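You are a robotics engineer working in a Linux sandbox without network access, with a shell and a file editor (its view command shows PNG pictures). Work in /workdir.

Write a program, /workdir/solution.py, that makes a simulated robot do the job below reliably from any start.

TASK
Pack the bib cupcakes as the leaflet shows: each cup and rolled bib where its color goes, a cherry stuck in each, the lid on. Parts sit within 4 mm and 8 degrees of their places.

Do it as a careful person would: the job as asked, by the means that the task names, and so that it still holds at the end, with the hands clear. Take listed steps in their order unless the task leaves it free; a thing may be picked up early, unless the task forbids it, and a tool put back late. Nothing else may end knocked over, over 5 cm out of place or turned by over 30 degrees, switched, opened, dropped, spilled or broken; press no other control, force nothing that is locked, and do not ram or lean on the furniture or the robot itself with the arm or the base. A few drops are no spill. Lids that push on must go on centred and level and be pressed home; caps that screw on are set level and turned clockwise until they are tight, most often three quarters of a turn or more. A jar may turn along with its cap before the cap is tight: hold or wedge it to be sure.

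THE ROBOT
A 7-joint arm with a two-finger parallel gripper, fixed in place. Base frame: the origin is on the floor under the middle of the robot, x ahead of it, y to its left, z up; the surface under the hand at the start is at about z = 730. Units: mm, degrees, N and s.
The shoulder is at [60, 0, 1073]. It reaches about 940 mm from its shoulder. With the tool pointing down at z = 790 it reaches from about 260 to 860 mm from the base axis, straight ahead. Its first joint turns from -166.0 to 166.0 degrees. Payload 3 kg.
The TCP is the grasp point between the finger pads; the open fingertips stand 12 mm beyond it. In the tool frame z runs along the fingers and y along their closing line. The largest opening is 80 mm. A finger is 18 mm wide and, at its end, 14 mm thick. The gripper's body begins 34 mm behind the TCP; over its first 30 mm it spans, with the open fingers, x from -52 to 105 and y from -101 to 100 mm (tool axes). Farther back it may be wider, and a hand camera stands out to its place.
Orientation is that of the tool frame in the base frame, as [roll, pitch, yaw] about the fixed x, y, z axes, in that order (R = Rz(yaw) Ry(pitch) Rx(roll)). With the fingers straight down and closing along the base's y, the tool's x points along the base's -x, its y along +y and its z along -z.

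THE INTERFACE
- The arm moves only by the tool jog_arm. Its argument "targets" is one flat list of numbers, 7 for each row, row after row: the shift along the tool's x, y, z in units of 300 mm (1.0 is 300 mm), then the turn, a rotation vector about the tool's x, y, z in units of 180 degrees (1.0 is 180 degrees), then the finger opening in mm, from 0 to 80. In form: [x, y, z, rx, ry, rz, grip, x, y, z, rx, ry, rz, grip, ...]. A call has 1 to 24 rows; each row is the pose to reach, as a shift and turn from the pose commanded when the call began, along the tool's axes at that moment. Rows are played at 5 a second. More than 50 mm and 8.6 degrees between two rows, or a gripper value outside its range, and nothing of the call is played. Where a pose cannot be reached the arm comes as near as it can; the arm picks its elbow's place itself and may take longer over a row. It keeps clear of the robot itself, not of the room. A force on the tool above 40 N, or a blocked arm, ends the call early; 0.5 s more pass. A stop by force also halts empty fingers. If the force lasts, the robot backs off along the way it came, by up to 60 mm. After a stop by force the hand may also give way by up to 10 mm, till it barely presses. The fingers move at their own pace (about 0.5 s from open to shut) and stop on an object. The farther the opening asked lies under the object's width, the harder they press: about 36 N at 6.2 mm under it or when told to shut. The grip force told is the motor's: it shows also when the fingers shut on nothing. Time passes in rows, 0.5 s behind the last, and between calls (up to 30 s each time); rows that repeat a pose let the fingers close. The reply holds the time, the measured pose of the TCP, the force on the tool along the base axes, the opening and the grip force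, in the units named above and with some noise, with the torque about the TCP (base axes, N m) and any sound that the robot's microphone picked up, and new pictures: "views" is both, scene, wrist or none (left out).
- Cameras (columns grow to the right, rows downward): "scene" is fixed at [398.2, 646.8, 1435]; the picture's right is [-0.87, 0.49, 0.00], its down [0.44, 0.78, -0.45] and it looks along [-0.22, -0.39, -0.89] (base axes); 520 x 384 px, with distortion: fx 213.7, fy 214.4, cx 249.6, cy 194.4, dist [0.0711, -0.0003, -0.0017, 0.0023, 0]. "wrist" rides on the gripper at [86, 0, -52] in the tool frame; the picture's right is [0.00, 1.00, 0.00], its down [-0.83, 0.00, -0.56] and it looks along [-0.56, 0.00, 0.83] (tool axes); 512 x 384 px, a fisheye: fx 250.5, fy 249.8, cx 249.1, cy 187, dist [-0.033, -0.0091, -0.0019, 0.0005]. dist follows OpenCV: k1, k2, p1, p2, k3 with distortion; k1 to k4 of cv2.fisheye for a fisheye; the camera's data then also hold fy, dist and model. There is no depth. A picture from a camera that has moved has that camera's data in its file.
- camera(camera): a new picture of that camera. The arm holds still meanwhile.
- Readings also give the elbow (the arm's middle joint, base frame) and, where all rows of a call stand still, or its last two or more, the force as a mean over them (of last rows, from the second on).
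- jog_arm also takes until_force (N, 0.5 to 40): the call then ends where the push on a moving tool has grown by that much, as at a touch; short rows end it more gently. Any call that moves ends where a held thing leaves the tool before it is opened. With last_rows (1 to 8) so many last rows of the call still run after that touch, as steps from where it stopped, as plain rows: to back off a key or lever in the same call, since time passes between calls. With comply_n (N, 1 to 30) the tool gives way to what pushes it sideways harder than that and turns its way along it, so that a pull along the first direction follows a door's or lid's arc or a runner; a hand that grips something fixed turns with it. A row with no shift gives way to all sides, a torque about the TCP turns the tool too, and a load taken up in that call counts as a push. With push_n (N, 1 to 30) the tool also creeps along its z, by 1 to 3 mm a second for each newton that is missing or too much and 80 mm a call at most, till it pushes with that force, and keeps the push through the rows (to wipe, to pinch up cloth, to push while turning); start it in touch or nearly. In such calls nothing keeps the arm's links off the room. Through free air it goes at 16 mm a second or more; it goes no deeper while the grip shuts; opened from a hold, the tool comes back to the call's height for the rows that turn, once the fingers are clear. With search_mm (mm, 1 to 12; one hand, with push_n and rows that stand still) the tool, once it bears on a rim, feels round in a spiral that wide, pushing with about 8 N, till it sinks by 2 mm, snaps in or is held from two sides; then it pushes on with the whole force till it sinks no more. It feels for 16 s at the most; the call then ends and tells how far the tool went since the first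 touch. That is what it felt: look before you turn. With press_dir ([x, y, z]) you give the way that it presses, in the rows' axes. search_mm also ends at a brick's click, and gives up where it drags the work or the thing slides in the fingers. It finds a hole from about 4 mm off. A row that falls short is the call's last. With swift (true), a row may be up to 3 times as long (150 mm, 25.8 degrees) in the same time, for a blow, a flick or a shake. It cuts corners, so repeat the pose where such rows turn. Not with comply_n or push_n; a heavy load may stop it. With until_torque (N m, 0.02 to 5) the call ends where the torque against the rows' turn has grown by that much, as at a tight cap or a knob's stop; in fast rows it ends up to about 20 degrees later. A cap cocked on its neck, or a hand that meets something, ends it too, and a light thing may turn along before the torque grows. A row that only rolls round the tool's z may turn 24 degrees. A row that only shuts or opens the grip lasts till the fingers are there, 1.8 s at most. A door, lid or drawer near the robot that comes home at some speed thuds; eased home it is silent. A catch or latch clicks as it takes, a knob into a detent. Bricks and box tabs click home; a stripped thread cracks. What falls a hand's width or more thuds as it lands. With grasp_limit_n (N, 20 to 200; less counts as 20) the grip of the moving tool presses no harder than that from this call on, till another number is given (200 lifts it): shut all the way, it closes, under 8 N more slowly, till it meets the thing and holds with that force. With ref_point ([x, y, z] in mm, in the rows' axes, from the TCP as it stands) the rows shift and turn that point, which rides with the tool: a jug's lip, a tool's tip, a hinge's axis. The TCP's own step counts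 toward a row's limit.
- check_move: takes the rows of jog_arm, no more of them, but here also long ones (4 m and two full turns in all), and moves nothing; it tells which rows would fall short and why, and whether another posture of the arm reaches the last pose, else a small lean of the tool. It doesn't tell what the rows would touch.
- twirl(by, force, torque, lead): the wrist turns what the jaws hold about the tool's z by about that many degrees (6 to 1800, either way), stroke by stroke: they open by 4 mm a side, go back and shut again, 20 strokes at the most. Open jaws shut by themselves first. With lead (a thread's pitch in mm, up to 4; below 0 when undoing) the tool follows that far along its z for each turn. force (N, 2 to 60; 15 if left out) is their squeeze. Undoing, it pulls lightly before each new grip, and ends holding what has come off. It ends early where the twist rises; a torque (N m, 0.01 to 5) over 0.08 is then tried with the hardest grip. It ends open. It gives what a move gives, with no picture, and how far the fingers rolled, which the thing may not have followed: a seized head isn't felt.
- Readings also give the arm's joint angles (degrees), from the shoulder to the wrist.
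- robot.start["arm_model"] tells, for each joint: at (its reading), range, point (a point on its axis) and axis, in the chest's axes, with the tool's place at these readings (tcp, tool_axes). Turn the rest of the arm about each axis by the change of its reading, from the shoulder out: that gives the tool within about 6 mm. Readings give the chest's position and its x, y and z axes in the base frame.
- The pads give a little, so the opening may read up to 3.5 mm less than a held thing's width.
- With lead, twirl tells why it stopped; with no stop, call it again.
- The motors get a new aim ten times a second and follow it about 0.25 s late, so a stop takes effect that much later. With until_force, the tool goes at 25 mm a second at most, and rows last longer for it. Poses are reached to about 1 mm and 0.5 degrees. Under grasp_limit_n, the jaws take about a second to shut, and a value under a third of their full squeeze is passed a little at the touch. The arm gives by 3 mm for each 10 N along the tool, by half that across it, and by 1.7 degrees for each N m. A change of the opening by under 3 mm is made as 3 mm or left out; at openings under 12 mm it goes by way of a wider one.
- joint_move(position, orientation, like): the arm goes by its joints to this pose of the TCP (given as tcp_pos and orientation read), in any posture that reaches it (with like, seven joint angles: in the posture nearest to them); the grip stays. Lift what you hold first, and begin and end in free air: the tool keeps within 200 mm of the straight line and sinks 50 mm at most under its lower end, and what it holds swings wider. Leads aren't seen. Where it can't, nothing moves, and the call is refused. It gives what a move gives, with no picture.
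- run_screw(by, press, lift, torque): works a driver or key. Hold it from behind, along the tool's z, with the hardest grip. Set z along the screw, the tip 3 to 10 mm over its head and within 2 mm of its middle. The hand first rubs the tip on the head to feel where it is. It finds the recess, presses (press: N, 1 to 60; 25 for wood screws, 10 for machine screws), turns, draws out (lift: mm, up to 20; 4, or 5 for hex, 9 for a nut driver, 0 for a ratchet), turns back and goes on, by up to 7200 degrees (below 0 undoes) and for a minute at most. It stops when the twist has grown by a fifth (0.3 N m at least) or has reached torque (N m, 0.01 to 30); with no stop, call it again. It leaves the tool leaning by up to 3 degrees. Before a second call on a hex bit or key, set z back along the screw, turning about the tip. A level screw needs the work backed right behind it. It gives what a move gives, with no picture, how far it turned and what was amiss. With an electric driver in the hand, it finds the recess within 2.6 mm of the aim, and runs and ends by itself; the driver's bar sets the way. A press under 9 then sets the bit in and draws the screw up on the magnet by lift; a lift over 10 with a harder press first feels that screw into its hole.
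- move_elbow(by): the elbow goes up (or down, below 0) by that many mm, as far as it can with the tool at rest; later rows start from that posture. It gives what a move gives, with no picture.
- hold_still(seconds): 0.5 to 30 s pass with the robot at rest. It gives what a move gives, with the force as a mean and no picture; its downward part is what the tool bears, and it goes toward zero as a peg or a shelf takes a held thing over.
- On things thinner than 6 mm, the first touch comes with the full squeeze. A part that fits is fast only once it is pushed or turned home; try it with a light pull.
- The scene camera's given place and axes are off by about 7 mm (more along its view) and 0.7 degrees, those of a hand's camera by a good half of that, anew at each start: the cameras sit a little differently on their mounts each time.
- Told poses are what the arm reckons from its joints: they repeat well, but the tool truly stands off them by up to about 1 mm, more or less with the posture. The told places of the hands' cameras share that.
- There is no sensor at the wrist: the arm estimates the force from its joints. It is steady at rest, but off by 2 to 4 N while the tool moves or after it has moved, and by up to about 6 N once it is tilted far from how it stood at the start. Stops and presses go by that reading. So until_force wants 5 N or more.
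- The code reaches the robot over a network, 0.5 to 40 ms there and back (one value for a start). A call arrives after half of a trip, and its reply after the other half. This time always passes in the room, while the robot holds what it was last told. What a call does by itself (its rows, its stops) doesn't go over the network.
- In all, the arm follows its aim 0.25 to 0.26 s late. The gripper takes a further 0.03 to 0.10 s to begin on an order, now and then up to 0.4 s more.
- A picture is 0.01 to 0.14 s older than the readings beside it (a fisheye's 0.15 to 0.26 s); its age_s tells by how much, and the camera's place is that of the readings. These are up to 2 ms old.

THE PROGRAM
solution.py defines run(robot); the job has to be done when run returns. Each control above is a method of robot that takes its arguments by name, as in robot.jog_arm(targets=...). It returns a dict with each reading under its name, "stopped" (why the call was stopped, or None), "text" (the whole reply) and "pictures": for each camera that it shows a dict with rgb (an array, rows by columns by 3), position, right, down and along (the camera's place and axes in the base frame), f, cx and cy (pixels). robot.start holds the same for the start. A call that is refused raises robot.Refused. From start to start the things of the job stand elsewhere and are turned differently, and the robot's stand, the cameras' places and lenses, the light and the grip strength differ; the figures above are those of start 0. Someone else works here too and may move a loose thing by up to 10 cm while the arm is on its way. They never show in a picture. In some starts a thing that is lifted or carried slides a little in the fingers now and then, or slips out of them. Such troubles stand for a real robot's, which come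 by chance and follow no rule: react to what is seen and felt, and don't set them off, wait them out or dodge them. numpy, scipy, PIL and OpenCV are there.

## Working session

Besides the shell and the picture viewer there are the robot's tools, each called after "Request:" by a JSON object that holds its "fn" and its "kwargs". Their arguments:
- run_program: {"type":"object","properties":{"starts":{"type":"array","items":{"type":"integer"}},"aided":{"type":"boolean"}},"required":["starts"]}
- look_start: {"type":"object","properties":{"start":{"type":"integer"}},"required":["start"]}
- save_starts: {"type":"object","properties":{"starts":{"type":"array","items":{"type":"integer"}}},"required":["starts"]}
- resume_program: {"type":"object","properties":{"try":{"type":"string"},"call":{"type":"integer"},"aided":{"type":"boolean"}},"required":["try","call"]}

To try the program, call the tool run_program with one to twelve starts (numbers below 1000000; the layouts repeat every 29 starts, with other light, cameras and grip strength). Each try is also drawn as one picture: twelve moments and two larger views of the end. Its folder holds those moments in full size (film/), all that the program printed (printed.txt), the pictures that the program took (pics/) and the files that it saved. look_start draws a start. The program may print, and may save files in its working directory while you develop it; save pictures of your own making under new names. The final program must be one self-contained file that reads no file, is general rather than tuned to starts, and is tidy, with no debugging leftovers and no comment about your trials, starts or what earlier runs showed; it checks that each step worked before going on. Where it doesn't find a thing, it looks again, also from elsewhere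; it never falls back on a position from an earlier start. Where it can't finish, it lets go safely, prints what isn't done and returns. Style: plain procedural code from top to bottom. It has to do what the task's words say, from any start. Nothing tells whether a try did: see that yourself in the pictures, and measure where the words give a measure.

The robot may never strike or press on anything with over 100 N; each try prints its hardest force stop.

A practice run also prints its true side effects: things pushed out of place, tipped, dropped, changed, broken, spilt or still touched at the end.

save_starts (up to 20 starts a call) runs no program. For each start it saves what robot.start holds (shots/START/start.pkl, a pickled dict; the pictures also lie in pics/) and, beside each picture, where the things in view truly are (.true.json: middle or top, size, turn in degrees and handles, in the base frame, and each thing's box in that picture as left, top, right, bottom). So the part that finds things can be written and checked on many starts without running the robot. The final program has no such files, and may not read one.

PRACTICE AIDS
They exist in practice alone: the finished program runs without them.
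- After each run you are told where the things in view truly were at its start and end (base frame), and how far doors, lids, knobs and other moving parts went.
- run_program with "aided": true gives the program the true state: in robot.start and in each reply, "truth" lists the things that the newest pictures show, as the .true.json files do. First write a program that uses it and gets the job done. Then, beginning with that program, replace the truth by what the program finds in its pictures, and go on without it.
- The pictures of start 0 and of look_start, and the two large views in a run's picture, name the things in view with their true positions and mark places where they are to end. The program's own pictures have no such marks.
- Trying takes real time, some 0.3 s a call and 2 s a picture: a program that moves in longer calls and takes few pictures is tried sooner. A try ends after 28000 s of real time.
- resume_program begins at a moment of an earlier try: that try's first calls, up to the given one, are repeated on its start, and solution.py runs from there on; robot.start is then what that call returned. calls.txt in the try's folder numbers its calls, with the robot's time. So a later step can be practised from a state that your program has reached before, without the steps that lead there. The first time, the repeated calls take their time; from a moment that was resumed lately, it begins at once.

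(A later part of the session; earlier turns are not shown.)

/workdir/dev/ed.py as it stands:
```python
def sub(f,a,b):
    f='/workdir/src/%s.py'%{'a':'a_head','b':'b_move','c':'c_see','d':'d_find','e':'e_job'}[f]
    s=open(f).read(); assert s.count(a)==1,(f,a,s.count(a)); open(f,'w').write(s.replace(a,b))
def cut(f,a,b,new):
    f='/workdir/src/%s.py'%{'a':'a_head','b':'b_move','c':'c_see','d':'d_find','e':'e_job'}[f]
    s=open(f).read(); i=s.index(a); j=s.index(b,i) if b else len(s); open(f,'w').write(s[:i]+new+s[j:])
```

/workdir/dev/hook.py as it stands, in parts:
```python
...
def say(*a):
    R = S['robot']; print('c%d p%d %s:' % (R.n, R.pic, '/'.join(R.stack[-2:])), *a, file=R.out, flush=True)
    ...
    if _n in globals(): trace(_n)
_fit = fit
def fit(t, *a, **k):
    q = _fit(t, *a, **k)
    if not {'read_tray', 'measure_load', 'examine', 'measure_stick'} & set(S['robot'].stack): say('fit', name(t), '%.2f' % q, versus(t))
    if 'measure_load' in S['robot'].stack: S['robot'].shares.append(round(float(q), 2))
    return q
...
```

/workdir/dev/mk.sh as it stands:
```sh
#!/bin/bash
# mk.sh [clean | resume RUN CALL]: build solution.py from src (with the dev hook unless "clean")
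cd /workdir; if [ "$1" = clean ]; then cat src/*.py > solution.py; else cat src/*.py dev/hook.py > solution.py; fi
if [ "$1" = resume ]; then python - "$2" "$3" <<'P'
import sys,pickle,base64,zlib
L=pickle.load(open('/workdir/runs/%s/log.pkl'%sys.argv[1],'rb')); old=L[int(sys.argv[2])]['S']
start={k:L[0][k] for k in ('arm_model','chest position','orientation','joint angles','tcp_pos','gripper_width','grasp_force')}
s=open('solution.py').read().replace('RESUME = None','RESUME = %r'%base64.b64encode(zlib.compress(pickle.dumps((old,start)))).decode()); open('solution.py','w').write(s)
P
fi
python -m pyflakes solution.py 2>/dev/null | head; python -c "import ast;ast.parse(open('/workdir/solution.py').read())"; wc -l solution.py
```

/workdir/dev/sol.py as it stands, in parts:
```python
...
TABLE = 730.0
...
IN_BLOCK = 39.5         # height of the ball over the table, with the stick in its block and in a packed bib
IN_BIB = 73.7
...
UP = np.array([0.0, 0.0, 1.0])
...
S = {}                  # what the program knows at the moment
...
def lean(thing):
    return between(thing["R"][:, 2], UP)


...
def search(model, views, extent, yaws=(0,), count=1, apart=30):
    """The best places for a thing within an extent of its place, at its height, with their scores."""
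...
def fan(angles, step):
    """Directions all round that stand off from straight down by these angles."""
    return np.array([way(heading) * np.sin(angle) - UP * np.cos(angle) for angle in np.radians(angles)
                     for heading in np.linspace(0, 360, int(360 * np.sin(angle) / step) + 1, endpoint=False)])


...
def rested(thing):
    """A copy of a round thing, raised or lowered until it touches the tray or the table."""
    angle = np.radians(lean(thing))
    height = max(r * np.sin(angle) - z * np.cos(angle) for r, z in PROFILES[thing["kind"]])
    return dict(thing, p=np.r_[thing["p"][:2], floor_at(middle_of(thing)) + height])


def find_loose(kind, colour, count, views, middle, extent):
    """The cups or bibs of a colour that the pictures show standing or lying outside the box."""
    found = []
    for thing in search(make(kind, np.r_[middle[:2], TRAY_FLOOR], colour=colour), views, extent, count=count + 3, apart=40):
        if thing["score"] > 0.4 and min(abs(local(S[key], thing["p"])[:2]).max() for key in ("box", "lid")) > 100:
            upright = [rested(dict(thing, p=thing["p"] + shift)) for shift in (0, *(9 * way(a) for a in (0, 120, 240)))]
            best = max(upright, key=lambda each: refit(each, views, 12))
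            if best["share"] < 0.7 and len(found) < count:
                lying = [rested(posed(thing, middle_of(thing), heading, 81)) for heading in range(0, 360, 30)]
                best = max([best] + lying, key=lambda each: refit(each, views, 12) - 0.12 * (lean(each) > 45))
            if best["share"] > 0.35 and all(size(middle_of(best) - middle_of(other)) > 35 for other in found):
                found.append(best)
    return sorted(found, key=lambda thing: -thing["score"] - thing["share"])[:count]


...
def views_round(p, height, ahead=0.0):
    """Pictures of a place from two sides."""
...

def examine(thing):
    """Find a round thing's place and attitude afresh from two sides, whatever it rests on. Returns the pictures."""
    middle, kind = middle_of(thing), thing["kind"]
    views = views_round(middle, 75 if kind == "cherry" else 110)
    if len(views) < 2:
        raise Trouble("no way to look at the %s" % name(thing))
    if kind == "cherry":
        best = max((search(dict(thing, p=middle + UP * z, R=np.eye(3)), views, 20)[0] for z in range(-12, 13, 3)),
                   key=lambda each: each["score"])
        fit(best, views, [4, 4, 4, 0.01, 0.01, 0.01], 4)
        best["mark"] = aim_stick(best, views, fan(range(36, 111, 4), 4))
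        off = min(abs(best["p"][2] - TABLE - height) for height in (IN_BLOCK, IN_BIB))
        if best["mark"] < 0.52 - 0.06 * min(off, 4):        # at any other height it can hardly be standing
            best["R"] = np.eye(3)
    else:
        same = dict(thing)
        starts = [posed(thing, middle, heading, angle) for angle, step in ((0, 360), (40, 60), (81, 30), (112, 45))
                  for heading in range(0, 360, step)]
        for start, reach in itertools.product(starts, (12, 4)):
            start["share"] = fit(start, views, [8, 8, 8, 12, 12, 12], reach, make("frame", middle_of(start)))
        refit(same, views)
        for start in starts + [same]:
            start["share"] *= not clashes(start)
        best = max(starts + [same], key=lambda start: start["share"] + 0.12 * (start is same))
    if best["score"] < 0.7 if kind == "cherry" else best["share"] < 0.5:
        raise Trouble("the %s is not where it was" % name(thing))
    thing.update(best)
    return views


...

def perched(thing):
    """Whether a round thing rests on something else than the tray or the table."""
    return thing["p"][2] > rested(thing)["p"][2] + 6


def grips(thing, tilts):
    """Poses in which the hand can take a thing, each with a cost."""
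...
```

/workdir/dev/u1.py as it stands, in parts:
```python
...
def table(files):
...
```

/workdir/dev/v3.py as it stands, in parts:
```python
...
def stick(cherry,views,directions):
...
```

View /workdir/dev/a.png

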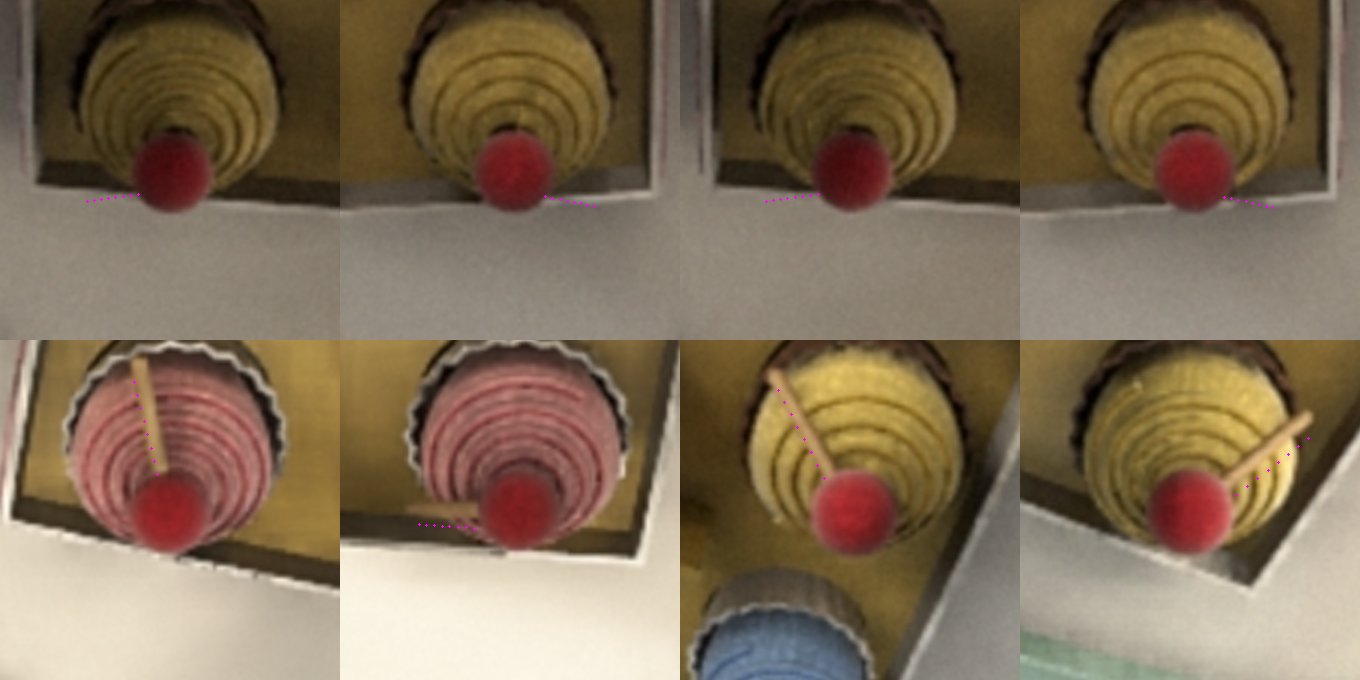

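```bash
cd /workdir; sed -n 1,135p src/c_see.py
```

```text
# ---------------------------------------------------------------- pictures

# Colours against the white table, as log(red / green) and log(blue / green): the pale and the strong end of each,
# the spread round that line, and the range of log brightness.
COLOURS = {
    "white": ((0.0, 0.0), (0.035, -0.07), 0.03, (-2.4, 1)), "slate": ((-0.035, 0.09), (-0.055, 0.125), 0.027, (-2, 0)),
    "blue": ((-0.15, 0.2), (-0.27, 0.33), 0.04, (-2, 0)), "green": ((-0.22, -0.09), (-0.35, -0.15), 0.05, (-2, 0)),
    "mint": ((-0.09, -0.03), (-0.14, -0.05), 0.03, (-2, 0)), "yellow": ((0.1, -0.46), (0.22, -0.85), 0.05, (-2, 0.2)),
    "pink": ((0.22, 0.05), (0.48, 0.03), 0.05, (-1.6, 0.2)), "red": ((0.75, 0.15), (1.3, 0.25), 0.13, (-2.5, 0)),
    "brown": ((0.13, -0.03), (0.42, -0.29), 0.055, (-4, -1.3)), "wood": ((0.13, -0.19), (0.2, -0.34), 0.04, (-1.9, 0.2)),
}
GLARE = 236             # with all three channels above this, a pixel is overexposed


def lens_of(view):
    """Place and axes of the camera, with the measured error of its mount."""
    return view["p"] + view["R"] @ S["lens"][:3], view["R"] @ turn(S["lens"][3:])


def bend(view, angle):
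    k = view["dist"]
    return angle * (1 + k[0] * angle ** 2 + k[1] * angle ** 4 + k[2] * angle ** 6 + k[3] * angle ** 8)


def project(view, points):
    p, R = lens_of(view)
    q = (points - p) @ R
    out = size(q[..., :2]) + 1e-9
    return view["c"] + view["f"] * q[..., :2] * (bend(view, np.minimum(np.arctan2(out, q[..., 2]), 1.5)) / out)[..., None]


def sample(image, pixels):
    """Values of an image at these places; 0 outside of it."""
    flat = pixels.reshape(-1, 2).astype(np.float32)
    padded = np.zeros((-(-max(len(flat), 1) // 512) * 512, 2), np.float32)
    padded[:len(flat)] = flat
    values = cv2.remap(image, padded.reshape(-1, 512, 2), None, cv2.INTER_LINEAR)
    return values.reshape(-1, *image.shape[2:])[:len(flat)].reshape(pixels.shape[:-1] + image.shape[2:])


def open_part(view):
    """The part of the picture that the hand does not cover."""
    height, width = view["rgb"].shape[:2]
    mask = np.zeros((height, width), np.uint8)
    cv2.circle(mask, (width // 2, height // 2), width // 2 - 6, 1, -1)
    mask[[0, 1, -2, -1]] = 0
    y = np.linspace(-110, 110, 23)
    body = project(view, world(view["tool"], np.c_[0 * y + 23, y, 0 * y - 33]))
    cv2.fillPoly(mask, [np.vstack([body, [[body[-1, 0], 999], [body[0, 0], 999]]]).round().astype(np.int32)], 0)
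    pad = 1.0 if S["calibrated"] else 6.0
    outline = [(TIPS, 0, 14.2), (-6, 0, 15), (-20, 2, 28), (-36, 2, 40)]
    for side in -1, 1:
        for pair in zip(outline, outline[1:]):
            points = np.vstack([grid([-9 - pad, 9 + pad], side * (view["width"] / 2 + np.array([inner - pad, outer + pad])),
                                     [z + pad]) for z, inner, outer in pair])
            hull = cv2.convexHull(project(view, world(view["tool"], points)).round().astype(np.int32))
            cv2.fillConvexPoly(mask, hull, 0)
    return mask.astype(np.float32)


def view_of(picture):
    view = {"rgb": cv2.GaussianBlur(picture["rgb"].astype(np.float32), (0, 0), 0.7),
            "p": np.array(picture["position"]), "R": np.array([picture[k] for k in ("right", "down", "along")]).T,
            "f": np.array([picture["f"], picture["fy"]]), "c": np.array([picture["cx"], picture["cy"]]),
            "dist": picture["dist"], "tool": tool_at(S["pose"]), "width": S["width"]}
    view["open"] = open_part(view)
    return view


def cover(view, points, grow=3):
    """Leave the part of the picture that these points span out of account."""
    hull = cv2.convexHull(project(view, points).round().astype(np.int32))
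    cv2.fillConvexPoly(view["open"], hull, 0)
    cv2.polylines(view["open"], [hull], True, 0, 2 * grow + 1)


def look():
    time.sleep(0.4)     # pictures come late: this one is to show the arm at rest
    return view_of(S["robot"].camera(camera="wrist")["pictures"]["wrist"])


def tones(rgb):
    log = np.log(rgb + 6)
    return np.stack([log[..., 0] - log[..., 1], log[..., 2] - log[..., 1], np.log(rgb.mean(-1) + 6)], -1)


def balance(views):
    """Take the bright table as white."""
    pixels = np.vstack([view["rgb"][view["open"] > 0] for view in views])
    bright = pixels[pixels.mean(1) >= np.percentile(pixels.mean(1), 60)]
    unclipped = bright[bright.max(1) <= max(245, np.percentile(bright.max(1), 20))]
    S["white"] = np.r_[np.median(tones(unclipped), 0)[:2], np.median(tones(bright)[:, 2])].astype(np.float32)


def shade(view, colour):
    """How much each pixel looks like a colour, from 0 to 1. "light" is the log brightness, "busy" marks its edges."""
    if "light" not in view:
        tone, odds = tones(cv2.GaussianBlur(view["rgb"], (0, 0), 0.6)) - S["white"], {}
        tone[view["rgb"].min(-1) > GLARE, :2] = 0     # what is overexposed has lost the cast of the light
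        for key, (pale, strong, spread, (dark, bright)) in COLOURS.items():
            d, span = tone[..., :2] - np.float32(pale), np.float32(strong) - np.float32(pale)
            off = size(d - np.clip(d @ span / (span @ span), 0, 1)[..., None] * span) / spread
            off = np.hypot(off, (tone[..., 2] - np.clip(tone[..., 2], dark, bright)) / 0.15)
            odds[key] = np.exp(-0.5 * off ** 1.5)
        total = sum(odds.values()) + 0.01
        view.update({key: value / total for key, value in odds.items()}, light=np.log(view["rgb"].mean(-1) + 6))
        view["busy"] = np.minimum(np.hypot(*np.gradient(tone[..., 2])) / 0.04, 1)
        view["rosy"], view["warm"] = view["red"] + view["pink"], np.ascontiguousarray(tone[..., 0])
    return view[colour]


# ---------------------------------------------------------------- fitting the edges of a thing

PROFILES = {"cup": [(20.8, 0), (26.8, 38)],
            "bib": [(18.2, 0.8), (24.1, 41.5), (19.1, 50), (12, 54.2), (5, 55.9)],
            "cherry": [(BALL * np.cos(a), BALL * np.sin(a)) for a in np.radians(np.arange(-85, 90, 10))]}


def line(a, b, outward, colour, count):
    """Edge points from a to b: places, directions along and across the edge, and the colour on the inner side."""
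    a, b = np.array(a, float), np.array(b, float)
    points = a + (b - a) * ((np.arange(count) + 0.5) / count)[:, None]
    return points, np.tile(unit(b - a), (count, 1)), np.tile(np.array(outward, float), (count, 1)), colour


def ring(middle, radius, sign, colour, count):
    across = np.array([way(a) for a in np.arange(count) * 360 / count])
    return middle + radius * across, np.cross(UP, across), sign * across, colour


def four_times(parts):
    return [(*(a @ rz(angle).T for a in part[:3]), part[3]) for angle in range(0, 360, 90) for part in parts]
```

```bash
cd /workdir/dev; cat > e56.py <<'E'
from ed import *
sub('d','''        best = max((search(dict(thing, p=middle + UP * z, R=np.eye(3)), views, 20)[0] for z in range(-12, 13, 3)),
                   key=lambda each: each["score"])
        fit(best, views, [4, 4, 4, 0.01, 0.01, 0.01], 4)
        best["mark"] = aim_stick(best, views, fan(range(36, 111, 4), 4))
        off = min(abs(best["p"][2] - TABLE - height) for height in (IN_BLOCK, IN_BIB))
        if best["mark"] < 0.52 - 0.06 * min(off, 4):        # at any other height it can hardly be standing
            best["R"] = np.eye(3)
''','''        best = max((search(dict(thing, p=middle + UP * z, R=np.eye(3)), views, 20)[0] for z in range(-12, 13, 3)),
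                   key=lambda each: each["score"])
        fit(best, views, [4, 4, 4, 0.01, 0.01, 0.01], 4)
        if best["score"] >= 0.7 and not stick_shows(best, views):
            best["R"] = np.eye(3)
''')
sub('d','''def examine(thing):''','''def stick_shows(cherry, views):
    """Whether the stick of a cherry is out in the open; the cherry is turned to match."""
    slants = fan(range(36, 111, 4), 4)
    off = min(abs(cherry["p"][2] - TABLE - height) for height in (IN_BLOCK, IN_BIB))
    least = 0.36 - 0.04 * min(off, 4)       # at any other height it can hardly be standing
    mark = aim_stick(cherry, views, slants)
    if mark > least and perched(cherry):    # an edge below it may pass for the stick, but not from elsewhere too
        others = views_round(cherry["p"], 85, -0.3)
        mark = aim_stick(cherry, others or views, slants[slants @ cherry["R"][:, 2] < -0.99])
    return mark > least


def examine(thing):''')
# move perched next to rested
sub('e','''def perched(thing):
    """Whether a round thing rests on something else than the tray or the table."""
    return thing["p"][2] > rested(thing)["p"][2] + 6


''','')
sub('d','''def find_loose(''','''def perched(thing):
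    """Whether a round thing rests on something else than the tray or the table."""
    return thing["p"][2] > rested(thing)["p"][2] + 6


def find_loose(''')
E
python e56.py; grep -n '"mark"' ../src/*.py
python - <<'E'
s=open('/workdir/dev/hook.py').read()
s=s.replace("_fit = fit\n","""_aim = aim_stick
def aim_stick(c, views, d):
    m = _aim(c, views, d)
    if 'examine' in S['robot'].stack: say('mark %.2f' % m, c['p'], 'lean %.0f' % lean(c), len(views), len(d))
    return m
_fit = fit
""",1)
open('/workdir/dev/hook.py','w').write(s)
E
cd ..; dev/mk.sh
```

```text
2075 solution.py
```

Request:
{"fn": "run_program", "kwargs": {"starts": [1015,1019,1020,1021,1022,1023]}}

```text
start 1015: the program ran to its end; ended at 897 s after 436 calls; force stops 0; side effects: none; picture: runs/048_start1015/film.png
truly, at the start (base frame, mm): cupcake box middle [387.0, 505.0, 748.0], turned 91.0 degrees; card insert middle [129.0, 689.0, 759.0], turned -44.0 degrees; clear lid middle [262.0, 828.0, 783.0], turned -44.0 degrees; baking cup middle [472.0, 306.0, 754.0], turned -45.0 degrees; rolled bib middle [663.0, 380.0, 763.0], turned -45.0 degrees; felt cherry pick middle [661.0, 499.0, 757.0], turned -45.0 degrees; baking cup middle [596.0, 185.0, 754.0], turned 56.0 degrees; rolled bib middle [564.0, 380.0, 763.0], turned 27.0 degrees; felt cherry pick middle [750.0, 338.0, 741.0], turned -16.0 degrees; baking cup middle [597.0, 314.0, 754.0], turned -45.0 degrees; rolled bib middle [530.0, 247.0, 763.0], turned 95.0 degrees; felt cherry pick middle [743.0, 418.0, 757.0], turned -45.0 degrees; baking cup middle [605.0, 439.0, 754.0], turned -45.0 degrees; rolled bib middle [681.0, 251.0, 763.0], turned -177.0 degrees; felt cherry pick middle [710.0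, 325.0, 741.0], turned -103.0 degrees
truly, at the end (base frame, mm): cupcake box middle [387.0, 502.0, 748.0], turned 92.0 degrees; card insert middle [388.0, 502.0, 758.0], turned -88.0 degrees; clear lid middle [387.0, 502.0, 800.0], turned -88.0 degrees; baking cup middle [427.0, 544.0, 753.0], turned -10.0 degrees; rolled bib middle [350.0, 459.0, 765.0], turned -47.0 degrees; felt cherry pick middle [429.0, 461.0, 791.0], turned -42.0 degrees; baking cup middle [430.0, 462.0, 753.0], turned 175.0 degrees; rolled bib middle [345.0, 541.0, 765.0], turned 29.0 degrees; felt cherry pick middle [345.0, 540.0, 791.0], turned -89.0 degrees; baking cup middle [346.0, 542.0, 753.0], turned -47.0 degrees; rolled bib middle [429.0, 462.0, 765.0], turned 94.0 degrees; felt cherry pick middle [350.0, 460.0, 791.0], turned 87.0 degrees; baking cup middle [350.0, 460.0, 753.0], turned -40.0 degrees; rolled bib middle [427.0, 544.0, 765.0], turned 178.0 degrees; felt cherry pick middle [427.0, 545.0, 791.0], turned 32.0 degrees; bib tray middle [626.0, 343.0, 739.0], turned -45.0 degrees
Trouble: the arm stopped: stopped in row 5: the held thing left the tool; the commanded pose is now the measured one.
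Trouble: the arm stopped: stopped in row 5: the held thing left the tool; the commanded pose is now the measured one.
Trouble: the arm stopped: stopped in row 20: the held thing left the tool; the commanded pose is now the measured one.
The box is packed.

start 1019: the program ran to its end; ended at 1239 s after 572 calls; force stops 0; side effects: none; picture: runs/048_start1019/film.png
truly, at the start (base frame, mm): cupcake box middle [344.0, 576.0, 748.0], turned -106.0 degrees; card insert middle [95.0, 718.0, 759.0], turned -52.0 degrees; clear lid middle [248.0, 837.0, 783.0], turned -52.0 degrees; baking cup middle [444.0, 323.0, 754.0], turned -45.0 degrees; rolled bib middle [623.0, 385.0, 763.0], turned -105.0 degrees; felt cherry pick middle [663.0, 443.0, 741.0], turned 43.0 degrees; baking cup middle [580.0, 212.0, 754.0], turned -144.0 degrees; rolled bib middle [530.0, 393.0, 763.0], turned -48.0 degrees; felt cherry pick middle [664.0, 337.0, 741.0], turned 114.0 degrees; baking cup middle [569.0, 331.0, 754.0], turned -45.0 degrees; rolled bib middle [503.0, 264.0, 763.0], turned 95.0 degrees; felt cherry pick middle [745.0, 361.0, 741.0], turned 39.0 degrees; baking cup middle [577.0, 456.0, 754.0], turned -45.0 degrees; rolled bib middle [628.0, 272.0, 763.0], turned 165.0 degrees; felt cherry pick middle [725.0, 325.0, 741.0], turned 124.0 degrees
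truly, at the end (base frame, mm): cupcake box middle [345.0, 576.0, 748.0], turned -106.0 degrees; card insert middle [345.0, 576.0, 758.0], turned -106.0 degrees; clear lid middle [346.0, 577.0, 800.0], turned -16.0 degrees; baking cup middle [294.0, 548.0, 753.0], turned -61.0 degrees; rolled bib middle [394.0, 605.0, 765.0], turned -106.0 degrees; felt cherry pick middle [296.0, 549.0, 791.0], turned -154.0 degrees; baking cup middle [317.0, 626.0, 753.0], turned -117.0 degrees; rolled bib middle [372.0, 526.0, 765.0], turned -37.0 degrees; felt cherry pick middle [316.0, 626.0, 791.0], turned 99.0 degrees; baking cup middle [373.0, 526.0, 753.0], turned 74.0 degrees; rolled bib middle [317.0, 626.0, 765.0], turned 98.0 degrees; felt cherry pick middle [395.0, 604.0, 791.0], turned -151.0 degrees; baking cup middle [395.0, 605.0, 753.0], turned -28.0 degrees; rolled bib middle [295.0, 549.0, 765.0], turned 163.0 degrees; felt cherry pick middle [373.0, 527.0, 791.0], turned -106.0 degrees; lid tray middle [174.0, 779.0, 736.0], turned -52.0 degrees
Trouble: the arm stopped: stopped in row 4: the held thing left the tool; the commanded pose is now the measured one.
Trouble: the cherry is not in its place.
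Trouble: the cherry is not in its place.
Trouble: the cherry is not in its place.
Trouble: the arm stopped: stopped in row 3: the held thing left the tool; the commanded pose is now the measured one.
The box is packed.

start 1020: the program ran to its end; ended at 1258 s after 577 calls; force stops 0; side effects: none; picture: runs/048_start1020/film.png
truly, at the start (base frame, mm): cupcake box middle [368.0, 553.0, 748.0], turned 107.0 degrees; card insert middle [172.0, 700.0, 759.0], turned -44.0 degrees; clear lid middle [306.0, 839.0, 783.0], turned -44.0 degrees; baking cup middle [507.0, 342.0, 754.0], turned -45.0 degrees; rolled bib middle [699.0, 416.0, 763.0], turned -45.0 degrees; felt cherry pick middle [768.0, 372.0, 741.0], turned 165.0 degrees; baking cup middle [615.0, 201.0, 754.0], turned -19.0 degrees; rolled bib middle [573.0, 408.0, 763.0], turned 25.0 degrees; felt cherry pick middle [682.0, 511.0, 741.0], turned 53.0 degrees; baking cup middle [632.0, 349.0, 754.0], turned -45.0 degrees; rolled bib middle [566.0, 283.0, 763.0], turned 95.0 degrees; felt cherry pick middle [743.0, 437.0, 741.0], turned -174.0 degrees; baking cup middle [643.0, 462.0, 754.0], turned 135.0 degrees; rolled bib middle [691.0, 291.0, 763.0], turned 165.0 degrees; felt cherry pick middle [713.0, 475.0, 741.0], turned 6.0 degrees; bib tray middle [661.0, 378.0, 739.0], turned -45.0 degrees
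truly, at the end (base frame, mm): cupcake box middle [368.0, 553.0, 748.0], turned 107.0 degrees; card insert middle [368.0, 553.0, 758.0], turned -73.0 degrees; clear lid middle [368.0, 553.0, 800.0], turned -73.0 degrees; baking cup middle [395.0, 603.0, 753.0], turned 2.0 degrees; rolled bib middle [341.0, 503.0, 765.0], turned -43.0 degrees; felt cherry pick middle [417.0, 524.0, 791.0], turned -179.0 degrees; baking cup middle [418.0, 526.0, 753.0], turned 43.0 degrees; rolled bib middle [317.0, 580.0, 765.0], turned 28.0 degrees; felt cherry pick middle [316.0, 579.0, 791.0], turned -156.0 degrees; baking cup middle [317.0, 580.0, 753.0], turned -43.0 degrees; rolled bib middle [418.0, 525.0, 765.0], turned 96.0 degrees; felt cherry pick middle [394.0, 602.0, 791.0], turned -17.0 degrees; baking cup middle [341.0, 502.0, 753.0], turned 90.0 degrees; rolled bib middle [395.0, 602.0, 765.0], turned 167.0 degrees; felt cherry pick middle [342.0, 503.0, 791.0], turned -154.0 degrees; lid tray middle [241.0, 772.0, 736.0], turned -44.0 degrees
Trouble: the cherry is not in its place.
Trouble: the cherry is not in its place.
Trouble: the cherry is not in its place.
Trouble: the cherry is not in its place.
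The box is packed.

start 1021: the program ran to its end; ended at 669 s after 331 calls; force stops 0; side effects: none; picture: runs/048_start1021/film.png
truly, at the start (base frame, mm): cupcake box middle [281.0, 506.0, 748.0], turned 133.0 degrees; card insert middle [30.0, 619.0, 759.0], turned -45.0 degrees; clear lid middle [166.0, 756.0, 783.0], turned -45.0 degrees; baking cup middle [519.0, 424.0, 754.0], turned 38.0 degrees; rolled bib middle [557.0, 345.0, 763.0], turned -45.0 degrees; felt cherry pick middle [582.0, 268.0, 741.0], turned 171.0 degrees; baking cup middle [470.0, 177.0, 754.0], turned -124.0 degrees; rolled bib middle [389.0, 314.0, 763.0], turned -156.0 degrees; felt cherry pick middle [596.0, 423.0, 757.0], turned -45.0 degrees; baking cup middle [502.0, 291.0, 754.0], turned -114.0 degrees; rolled bib middle [351.0, 254.0, 763.0], turned 49.0 degrees; felt cherry pick middle [637.0, 382.0, 757.0], turned -45.0 degrees; baking cup middle [624.0, 309.0, 754.0], turned -146.0 degrees; rolled bib middle [549.0, 220.0, 763.0], turned 165.0 degrees; felt cherry pick middle [678.0, 341.0, 757.0], turned -45.0 degrees; lid tray middle [100.0, 689.0, 736.0], turned -45.0 degrees
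truly, at the end (base frame, mm): cupcake box middle [282.0, 505.0, 748.0], turned 133.0 degrees; card insert middle [282.0, 506.0, 758.0], turned -46.0 degrees; clear lid middle [282.0, 505.0, 800.0], turned -47.0 degrees; baking cup middle [284.0, 564.0, 753.0], turned 37.0 degrees; rolled bib middle [279.0, 449.0, 765.0], turned -47.0 degrees; felt cherry pick middle [224.0, 508.0, 791.0], turned -153.0 degrees; baking cup middle [224.0, 508.0, 753.0], turned -108.0 degrees; rolled bib middle [224.0, 507.0, 765.0], turned -158.0 degrees; felt cherry pick middle [339.0, 502.0, 791.0], turned -45.0 degrees; baking cup middle [339.0, 504.0, 753.0], turned -14.0 degrees; rolled bib middle [339.0, 503.0, 765.0], turned 47.0 degrees; felt cherry pick middle [283.0, 563.0, 791.0], turned -45.0 degrees; baking cup middle [280.0, 448.0, 753.0], turned -175.0 degrees; rolled bib middle [283.0, 564.0, 765.0], turned 163.0 degrees; felt cherry pick middle [278.0, 449.0, 791.0], turned -46.0 degrees; bib cupcake leaflet middle [513.0, 732.0, 863.0], turned -45.0 degrees
The box is packed.

start 1022: the program ran to its end; ended at 774 s after 360 calls; force stops 0; side effects: none; picture: runs/048_start1022/film.png
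truly, at the start (base frame, mm): cupcake box middle [596.0, 178.0, 748.0], turned -99.0 degrees; card insert middle [509.0, 467.0, 759.0], turned -90.0 degrees; clear lid middle [702.0, 467.0, 783.0], turned -90.0 degrees; baking cup middle [500.0, -17.0, 754.0], turned -90.0 degrees; rolled bib middle [670.0, -206.0, 763.0], turned -94.0 degrees; felt cherry pick middle [669.0, -84.0, 741.0], turned 122.0 degrees; baking cup middle [500.0, -183.0, 754.0], turned -90.0 degrees; rolled bib middle [577.0, -3.0, 763.0], turned -82.0 degrees; felt cherry pick middle [712.0, -85.0, 741.0], turned 133.0 degrees; baking cup middle [594.0, -100.0, 754.0], turned -90.0 degrees; rolled bib middle [490.0, -92.0, 763.0], turned -166.0 degrees; felt cherry pick middle [671.0, -10.0, 741.0], turned -75.0 degrees; baking cup middle [726.0, 2.0, 754.0], turned 87.0 degrees; rolled bib middle [704.0, -137.0, 763.0], turned 81.0 degrees; lid tray middle [608.0, 467.0, 736.0], turned -90.0 degrees
truly, at the end (base frame, mm): cupcake box middle [597.0, 177.0, 748.0], turned -99.0 degrees; card insert middle [597.0, 177.0, 758.0], turned -99.0 degrees; clear lid middle [596.0, 177.0, 800.0], turned -99.0 degrees; baking cup middle [643.0, 211.0, 753.0], turned -25.0 degrees; rolled bib middle [642.0, 212.0, 765.0], turned -87.0 degrees; felt cherry pick middle [641.0, 212.0, 791.0], turned -180.0 degrees; baking cup middle [630.0, 131.0, 753.0], turned 68.0 degrees; rolled bib middle [630.0, 130.0, 765.0], turned -78.0 degrees; felt cherry pick middle [551.0, 144.0, 791.0], turned 154.0 degrees; baking cup middle [563.0, 224.0, 753.0], turned -100.0 degrees; rolled bib middle [562.0, 223.0, 765.0], turned -160.0 degrees; felt cherry pick middle [562.0, 222.0, 791.0], turned 155.0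 degrees; baking cup middle [551.0, 143.0, 753.0], turned 79.0 degrees; rolled bib middle [550.0, 143.0, 765.0], turned 87.0 degrees; felt cherry pick middle [630.0, 131.0, 791.0], turned 163.0 degrees; bib tray middle [635.0, -100.0, 739.0], turned -90.0 degrees
The box is packed.

start 1023: the program ran to its end; ended at 710 s after 354 calls; force stops 0; side effects: none; picture: runs/048_start1023/film.png
truly, at the start (base frame, mm): cupcake box middle [408.0, 425.0, 748.0], turned -146.0 degrees; card insert middle [136.0, 614.0, 759.0], turned -45.0 degrees; clear lid middle [274.0, 749.0, 783.0], turned -45.0 degrees; baking cup middle [472.0, 235.0, 754.0], turned -45.0 degrees; rolled bib middle [663.0, 310.0, 763.0], turned -45.0 degrees; felt cherry pick middle [661.0, 429.0, 757.0], turned -45.0 degrees; baking cup middle [589.0, 118.0, 754.0], turned -45.0 degrees; rolled bib middle [538.0, 302.0, 763.0], turned 25.0 degrees; felt cherry pick middle [702.0, 388.0, 757.0], turned -45.0 degrees; baking cup middle [597.0, 243.0, 754.0], turned -45.0 degrees; rolled bib middle [530.0, 177.0, 763.0], turned 95.0 degrees; felt cherry pick middle [743.0, 347.0, 757.0], turned -45.0 degrees; baking cup middle [605.0, 368.0, 754.0], turned -45.0 degrees; rolled bib middle [715.0, 231.0, 763.0], turned 0.0 degrees; felt cherry pick middle [671.0, 180.0, 741.0], turned -79.0 degrees; bib tray middle [626.0, 272.0, 739.0], turned -45.0 degrees
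truly, at the end (base frame, mm): cupcake box middle [409.0, 425.0, 748.0], turned -146.0 degrees; card insert middle [408.0, 425.0, 758.0], turned 34.0 degrees; clear lid middle [409.0, 425.0, 800.0], turned -56.0 degrees; baking cup middle [465.0, 414.0, 753.0], turned -40.0 degrees; rolled bib middle [464.0, 414.0, 765.0], turned -46.0 degrees; felt cherry pick middle [464.0, 413.0, 791.0], turned -46.0 degrees; baking cup middle [418.0, 482.0, 753.0], turned -40.0 degrees; rolled bib middle [397.0, 368.0, 765.0], turned 31.0 degrees; felt cherry pick middle [418.0, 483.0, 791.0], turned -42.0 degrees; baking cup middle [398.0, 368.0, 753.0], turned 19.0 degrees; rolled bib middle [417.0, 482.0, 765.0], turned 100.0 degrees; felt cherry pick middle [351.0, 436.0, 791.0], turned -45.0 degrees; baking cup middle [352.0, 436.0, 753.0], turned -166.0 degrees; rolled bib middle [351.0, 436.0, 765.0], turned 8.0 degrees; felt cherry pick middle [398.0, 367.0, 791.0], turned -174.0 degrees; bib tray middle [626.0, 272.0, 739.0], turned -45.0 degrees
Trouble: the grip on the blue bib failed.
Trouble: the arm stopped: stopped in row 14: the held thing left the tool; the commanded pose is now the measured one.
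The box is packed.
```

```bash
cd /workdir/runs; for r in 048*; do echo == $r; grep -E "mark |MISS|TROUBLE" $r/trace.txt | grep -v " 74[0-9]\.[0-9]*\]" | sed 's/  */ /g' | cut -c1-120; done
```

```text
== 048_start1015
c219 p56 confirm/examine: mark 0.22 [428.9 460. 804. ] lean 68 2 1516
c236 p62 bring: TROUBLE the arm stopped: stopped in row 5: the held thing left the tool; the commanded pose is now the m
c289 p76 confirm/examine: mark 0.24 [426.6 545.6 803.7] lean 76 2 1516
c328 p87 bring: TROUBLE the arm stopped: stopped in row 5: the held thing left the tool; the commanded pose is now the m
c349 p94 bring/lower: MISS [ -0.8 -0.8 2. 0. -13.9 -13. ]
c363 p97 confirm/examine: mark 0.24 [349.6 460.4 804.2] lean 68 2 1516
c380 p102 lay_out: TROUBLE the arm stopped: stopped in row 20: the held thing left the tool; the commanded pose is now t
c411 p111 confirm/examine: mark 0.33 [344.7 540.4 803.6] lean 104 2 1516
== 048_start1019
c177 p44 take: TROUBLE the arm stopped: stopped in row 4: the held thing left the tool; the commanded pose is now the me
c238 p60 bring/lower: MISS [ 1.2 0.6 3.3 0. -26.5 -3.3]
c247 p62 confirm/examine: mark 0.80 [318.1 625.8 800.3] lean 56 2 1516
c251 p64 confirm/examine: mark 0.68 [318.1 625.8 800.3] lean 60 2 14
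c251 p64 confirm: TROUBLE the cherry is not in its place
c259 p68 find_near/examine: mark 0.80 [317.6 625.7 800.3] lean 56 2 1516
c263 p70 find_near/examine: mark 0.65 [317.6 625.7 800.3] lean 60 2 14
c287 p77 confirm/examine: mark 0.15 [316.1 625.1 804. ] lean 84 2 1516
c310 p85 bring/lower: MISS [ -2.5 2.6 2.3 0. -27.3 -6.1]
c319 p87 confirm/examine: mark 0.77 [295.6 548.4 800.3] lean 60 2 1516
c323 p89 confirm/examine: mark 0.77 [295.6 548.4 800.3] lean 60 2 15
c323 p89 confirm: TROUBLE the cherry is not in its place
c331 p93 find_near/examine: mark 0.75 [295.4 548.2 801.1] lean 60 2 1516
c335 p95 find_near/examine: mark 0.77 [295.4 548.2 801.1] lean 60 2 15
c359 p102 confirm/examine: mark 0.10 [296.9 548.8 803.5] lean 48 2 1516
c415 p118 bring/lower: MISS [ -0.8 0.7 2.5 0. -21.3 -4.3]
c424 p120 confirm/examine: mark 0.80 [394.9 603.9 799.9] lean 64 2 1516
c428 p122 confirm/examine: mark 0.71 [394.9 603.9 799.9] lean 68 2 15
c428 p122 confirm: TROUBLE the cherry is not in its place
c437 p126 find_near/examine: mark 0.79 [394.4 605.5 799.2] lean 64 2 1516
c441 p128 find_near/examine: mark 0.73 [394.4 605.5 799.2] lean 72 2 15
c486 p140 confirm/examine: mark 0.14 [396.3 601.7 804.2] lean 100 2 1516
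c517 p149 lay_out/take: TROUBLE the arm stopped: stopped in row 3: the held thing left the tool; the commanded pose is n
c547 p158 confirm/examine: mark 0.10 [374.1 526.2 802.9] lean 48 2 1516
== 048_start1020
c239 p61 bring/lower: MISS [ -0.3 0.6 2. 0. -16.3 -1.5]
c248 p63 confirm/examine: mark 0.65 [417.6 523.9 801.4] lean 56 2 1516
c252 p65 confirm/examine: mark 0.71 [417.6 523.9 801.4] lean 56 2 13
c252 p65 confirm: TROUBLE the cherry is not in its place
c260 p69 find_near/examine: mark 0.69 [417.8 524.1 800.5] lean 56 2 1516
c264 p71 find_near/examine: mark 0.70 [417.8 524.1 800.5] lean 56 2 13
c288 p78 confirm/examine: mark 0.15 [416.5 523.1 804.2] lean 108 2 1516
c320 p89 bring/lower: MISS [ -1.1 1.1 3.3 0. -27.5 4.7]
c329 p91 confirm/examine: mark 0.65 [393.5 601.6 799.9] lean 68 2 1516
c333 p93 confirm/examine: mark 0.72 [393.5 601.6 799.9] lean 64 2 12
c333 p93 confirm: TROUBLE the cherry is not in its place
c341 p97 find_near/examine: mark 0.73 [393.6 601.9 799.7] lean 64 2 1516
c345 p99 find_near/examine: mark 0.75 [393.6 601.9 799.7] lean 60 2 12
c390 p111 confirm/examine: mark 0.37 [393. 601.2 804.2] lean 108 2 1516
c394 p113 confirm/examine: mark -0.06 [393. 601.2 804.2] lean 104 2 8
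c416 p120 bring/lower: MISS [ -1. 1.3 3.6 0. -24.7 -13.6]
c425 p122 confirm/examine: mark 0.80 [341.5 502.2 801.1] lean 56 2 1516
c429 p124 confirm/examine: mark 0.81 [341.5 502.2 801.1] lean 56 2 13
c429 p124 confirm: TROUBLE the cherry is not in its place
c437 p128 find_near/examine: mark 0.80 [341.2 501.8 800.7] lean 56 2 1516
c441 p130 find_near/examine: mark 0.81 [341.2 501.8 800.7] lean 56 2 14
c464 p137 confirm/examine: mark 0.13 [341.6 502. 803.9] lean 48 2 1516
c503 p148 bring/lower: MISS [ -1.9 1.2 3.4 0. -26.3 -16.8]
c512 p150 confirm/examine: mark 0.69 [316.2 578.7 800.9] lean 60 2 1516
c516 p152 confirm/examine: mark 0.63 [316.2 578.7 800.9] lean 60 2 15
c516 p152 confirm: TROUBLE the cherry is not in its place
c524 p156 find_near/examine: mark 0.72 [316.2 578.4 800.9] lean 60 2 1516
c528 p158 find_near/examine: mark 0.64 [316.2 578.4 800.9] lean 60 2 15
c552 p165 confirm/examine: mark 0.20 [315.3 577.6 803. ] lean 60 2 1516
== 048_start1021
c222 p57 confirm/examine: mark 0.10 [339.4 500.9 804.4] lean 76 2 1516
c249 p66 confirm/examine: mark 0.20 [283.1 561.6 803.6] lean 92 2 1516
c276 p75 confirm/examine: mark 0.13 [277.7 449.2 803. ] lean 52 2 1516
c306 p84 confirm/examine: mark 0.23 [224.1 508.8 803.9] lean 80 2 1516
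== 048_start1022
c233 p59 confirm/examine: mark 0.23 [561.9 223.5 802.8] lean 52 2 1516
c262 p68 confirm/examine: mark 0.16 [551.1 144.7 802.7] lean 48 2 1516
c290 p77 confirm/examine: mark 0.23 [641.6 212.4 804.2] lean 108 2 1516
c335 p90 confirm/examine: mark 0.27 [631.1 131.5 802.8] lean 64 2 1516
== 048_start1023
c143 p37 take: TROUBLE the grip on the blue bib failed
c224 p58 confirm/examine: mark 0.16 [417.9 482.1 802.8] lean 68 2 1516
c251 p67 confirm/examine: mark 0.19 [351.8 433.8 804.2] lean 96 2 1516
c279 p76 confirm/examine: mark 0.09 [463.9 412.5 802. ] lean 64 2 1516
c298 p81 lay_out: TROUBLE the arm stopped: stopped in row 14: the held thing left the tool; the commanded pose is now th
c329 p90 confirm/examine: mark 0.12 [398.4 366.5 801.4] lean 48 2 1516
```

```bash
cd /workdir; dev/mk.sh clean; cp solution.py dev/clean_v4.py; rm -rf dev/src_v4; cp -r src dev/src_v4; grep -nE "open\(|pickle|truth|trial|debug|TODO|start[0-9]|import " solution.py; awk 'length>130' solution.py | wc -l; python - <<'E'
import ast,re
s=open('/workdir/solution.py').read(); t=ast.parse(s)
names=[n.name for n in t.body if isinstance(n,(ast.FunctionDef,ast.ClassDef))]+[x.id for n in t.body if isinstance(n,ast.Assign) for tt in n.targets for x in ast.walk(tt) if isinstance(x,ast.Name)]
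print('unused',[n for n in names if len(re.findall(r'\b%s\b'%n,s))<2])
L=s.split('\n')
for n in t.body:
    if isinstance(n,ast.FunctionDef) and not (L[n.lineno-2]=='' and (L[n.lineno-3]=='' or L[n.lineno-3].startswith('# ---'))): print('blank',n.name,n.lineno)
E
sed -n 1,60p solution.py; grep -n "#" solution.py | cut -c1-170 | sed -n 1,80p
```

```text
1953 solution.py
6:import collections
7:import functools
8:import itertools
9:import time
11:import cv2
12:import numpy as np
13:from scipy.spatial.transform import Rotation
0
unused []
blank hand_points 199
blank corners 245
"""Pack the bib cupcakes: insert, four cups, four rolled bibs, four cherries, lid.

Units are mm, degrees and N. A tool pose is [x, y, z, heading, tilt, roll]. A thing is a dict with its
kind, its colour, its place p and its axes R. The place is the middle of its foot (of the ball, for a cherry).
"""
import collections
import functools
import itertools
import time

import cv2
import numpy as np
from scipy.spatial.transform import Rotation

# The leaflet's plan, seen from the heart on the box: place in the box (x right, y back), cup, bib.
PLAN = [((-40.5, -40.5), "brown", "green"), ((40.5, -40.5), "white", "blue"),
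        ((-40.5, 40.5), "white", "pink"), ((40.5, 40.5), "brown", "yellow")]
TASKS = [("insert", None, (0, 0))] + [("cup", cup, place) for place, cup, _ in PLAN] \
    + [("bib", bib, place) for place, _, bib in PLAN] + [("cherry", "red", place) for place, _, _ in PLAN] \
    + [("lid", None, (0, 0))]

TABLE = 730.0
TRAY_FLOOR = TABLE + 5
BOX_FLOOR = 4.0         # heights above the foot of the box
BOX_SHOULDER = 22.0
BOX_TOP = 36.0
PLATE = 20.0            # top of the insert's plate above its foot
BALL = 8.8              # radius of a cherry
STICK = 34.3            # from the middle of the ball to the tip of the stick
IN_BLOCK = 39.5         # height of the ball over the table, with the stick in its block and in a packed bib
IN_BIB = 73.7
TIPS = 12.3             # from the TCP to the ends of the fingers
CAMERA = (86, 0, -52)   # about where the hand's camera rides, in the tool frame
HOLDERS = [(x, 135.5) for x in (-87, -29, 29, 87)]      # the cherries' blocks on the tray
ROUND = ("cup", "bib", "cherry")
MIDDLE = {"insert": 24, "lid": 48, "cup": 19, "bib": 28, "cherry": 0}       # above the thing's place

UP = np.array([0.0, 0.0, 1.0])
FLIP = np.diag([-1.0, 1.0, -1.0])

S = {}                  # what the program knows at the moment


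class Trouble(Exception):
    """A step did not work out."""


# ---------------------------------------------------------------- geometry

def turn(vector):
    return Rotation.from_rotvec(vector, degrees=True).as_matrix()


def rz(angle):
    c, s = np.cos(np.radians(angle)), np.sin(np.radians(angle))
    return np.array([[c, -s, 0], [s, c, 0], [0, 0, 1]])


def way(angle):
    return rz(angle)[:, 0]
15:# The leaflet's plan, seen from the heart on the box: place in the box (x right, y back), cup, bib.
24:BOX_FLOOR = 4.0         # heights above the foot of the box
27:PLATE = 20.0            # top of the insert's plate above its foot
28:BALL = 8.8              # radius of a cherry
29:STICK = 34.3            # from the middle of the ball to the tip of the stick
30:IN_BLOCK = 39.5         # height of the ball over the table, with the stick in its block and in a packed bib
32:TIPS = 12.3             # from the TCP to the ends of the fingers
33:CAMERA = (86, 0, -52)   # about where the hand's camera rides, in the tool frame
34:HOLDERS = [(x, 135.5) for x in (-87, -29, 29, 87)]      # the cherries' blocks on the tray
36:MIDDLE = {"insert": 24, "lid": 48, "cup": 19, "bib": 28, "cherry": 0}       # above the thing's place
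41:S = {}                  # what the program knows at the moment
48:# ---------------------------------------------------------------- geometry
157:# ---------------------------------------------------------------- the arm and the room it needs
159:# Least room to the joints' limits, least bend of the elbow and of the wrist: from easy postures to tight ones.
218:# The solids of each kind: middle and half sizes of a block, or middle, radius and half height of a cylinder.
316:# ---------------------------------------------------------------- moving
407:# ---------------------------------------------------------------- pictures
409:# Colours against the white table, as log(red / green) and log(blue / green): the pale and the strong end of each,
410:# the spread round that line, and the range of log brightness.
418:GLARE = 236             # with all three channels above this, a pixel is overexposed
484:    time.sleep(0.4)     # pictures come late: this one is to show the arm at rest
505:        tone[view["rgb"].min(-1) > GLARE, :2] = 0     # what is overexposed has lost the cast of the light
518:# ---------------------------------------------------------------- fitting the edges of a thing
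576:        return [funnel]     # its outline lies too near the rim of its cup
630:    if thing["kind"] == "box":      # against an overexposed table, its white rim shows no edge
706:# ---------------------------------------------------------------- searching for things
777:# ---------------------------------------------------------------- reading the pictures
917:# ---------------------------------------------------------------- looking round
1169:    least = 0.36 - 0.04 * min(off, 4)       # at any other height it can hardly be standing
1171:    if mark > least and perched(cherry):    # an edge below it may pass for the stick, but not from elsewhere too
1266:# ---------------------------------------------------------------- taking and setting down
1268:# For each kind: tilts of the hand and openings to take it with, grip force, widths that show it is held, how far it
1269:# may sit off along and about the tool's axes, opening that lets it go, how far over its seat it is looked at, how far
1270:# it may be left to sink by itself, and the step between the turns in which it may sit.
1283:# Tilts of the hand for a thing that lies on its side: to set it upright, and only to lay it elsewhere.
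1286:BACK = 62.0             # how far before a grip the hand stops to look
1304:            astride = tilt > 0 if back else tilt < 0        # the fingertips then stand on both sides of the stick
1407:        across = view["tool"]["R"][:, 1]        # gripped beside its hole, the stick would bind
1490:        sight = unit(held["p"] - view["p"])         # only a turn about the line of sight shows plainly
1549:    box = dict(S["box"])        # what shows through the lid is too vague to go by
1611:# ---------------------------------------------------------------- things that lie on their side
1686:# ---------------------------------------------------------------- things that are too far out
1741:# ---------------------------------------------------------------- the steps of the leaflet
1776:        p = (place + holes[size(holes - place).argmin()]) / 2       # the insert has a little play in the box
1787:    if thing["kind"] in ("cup", "cherry"):      # beside its hole, it would stand high or lean
```

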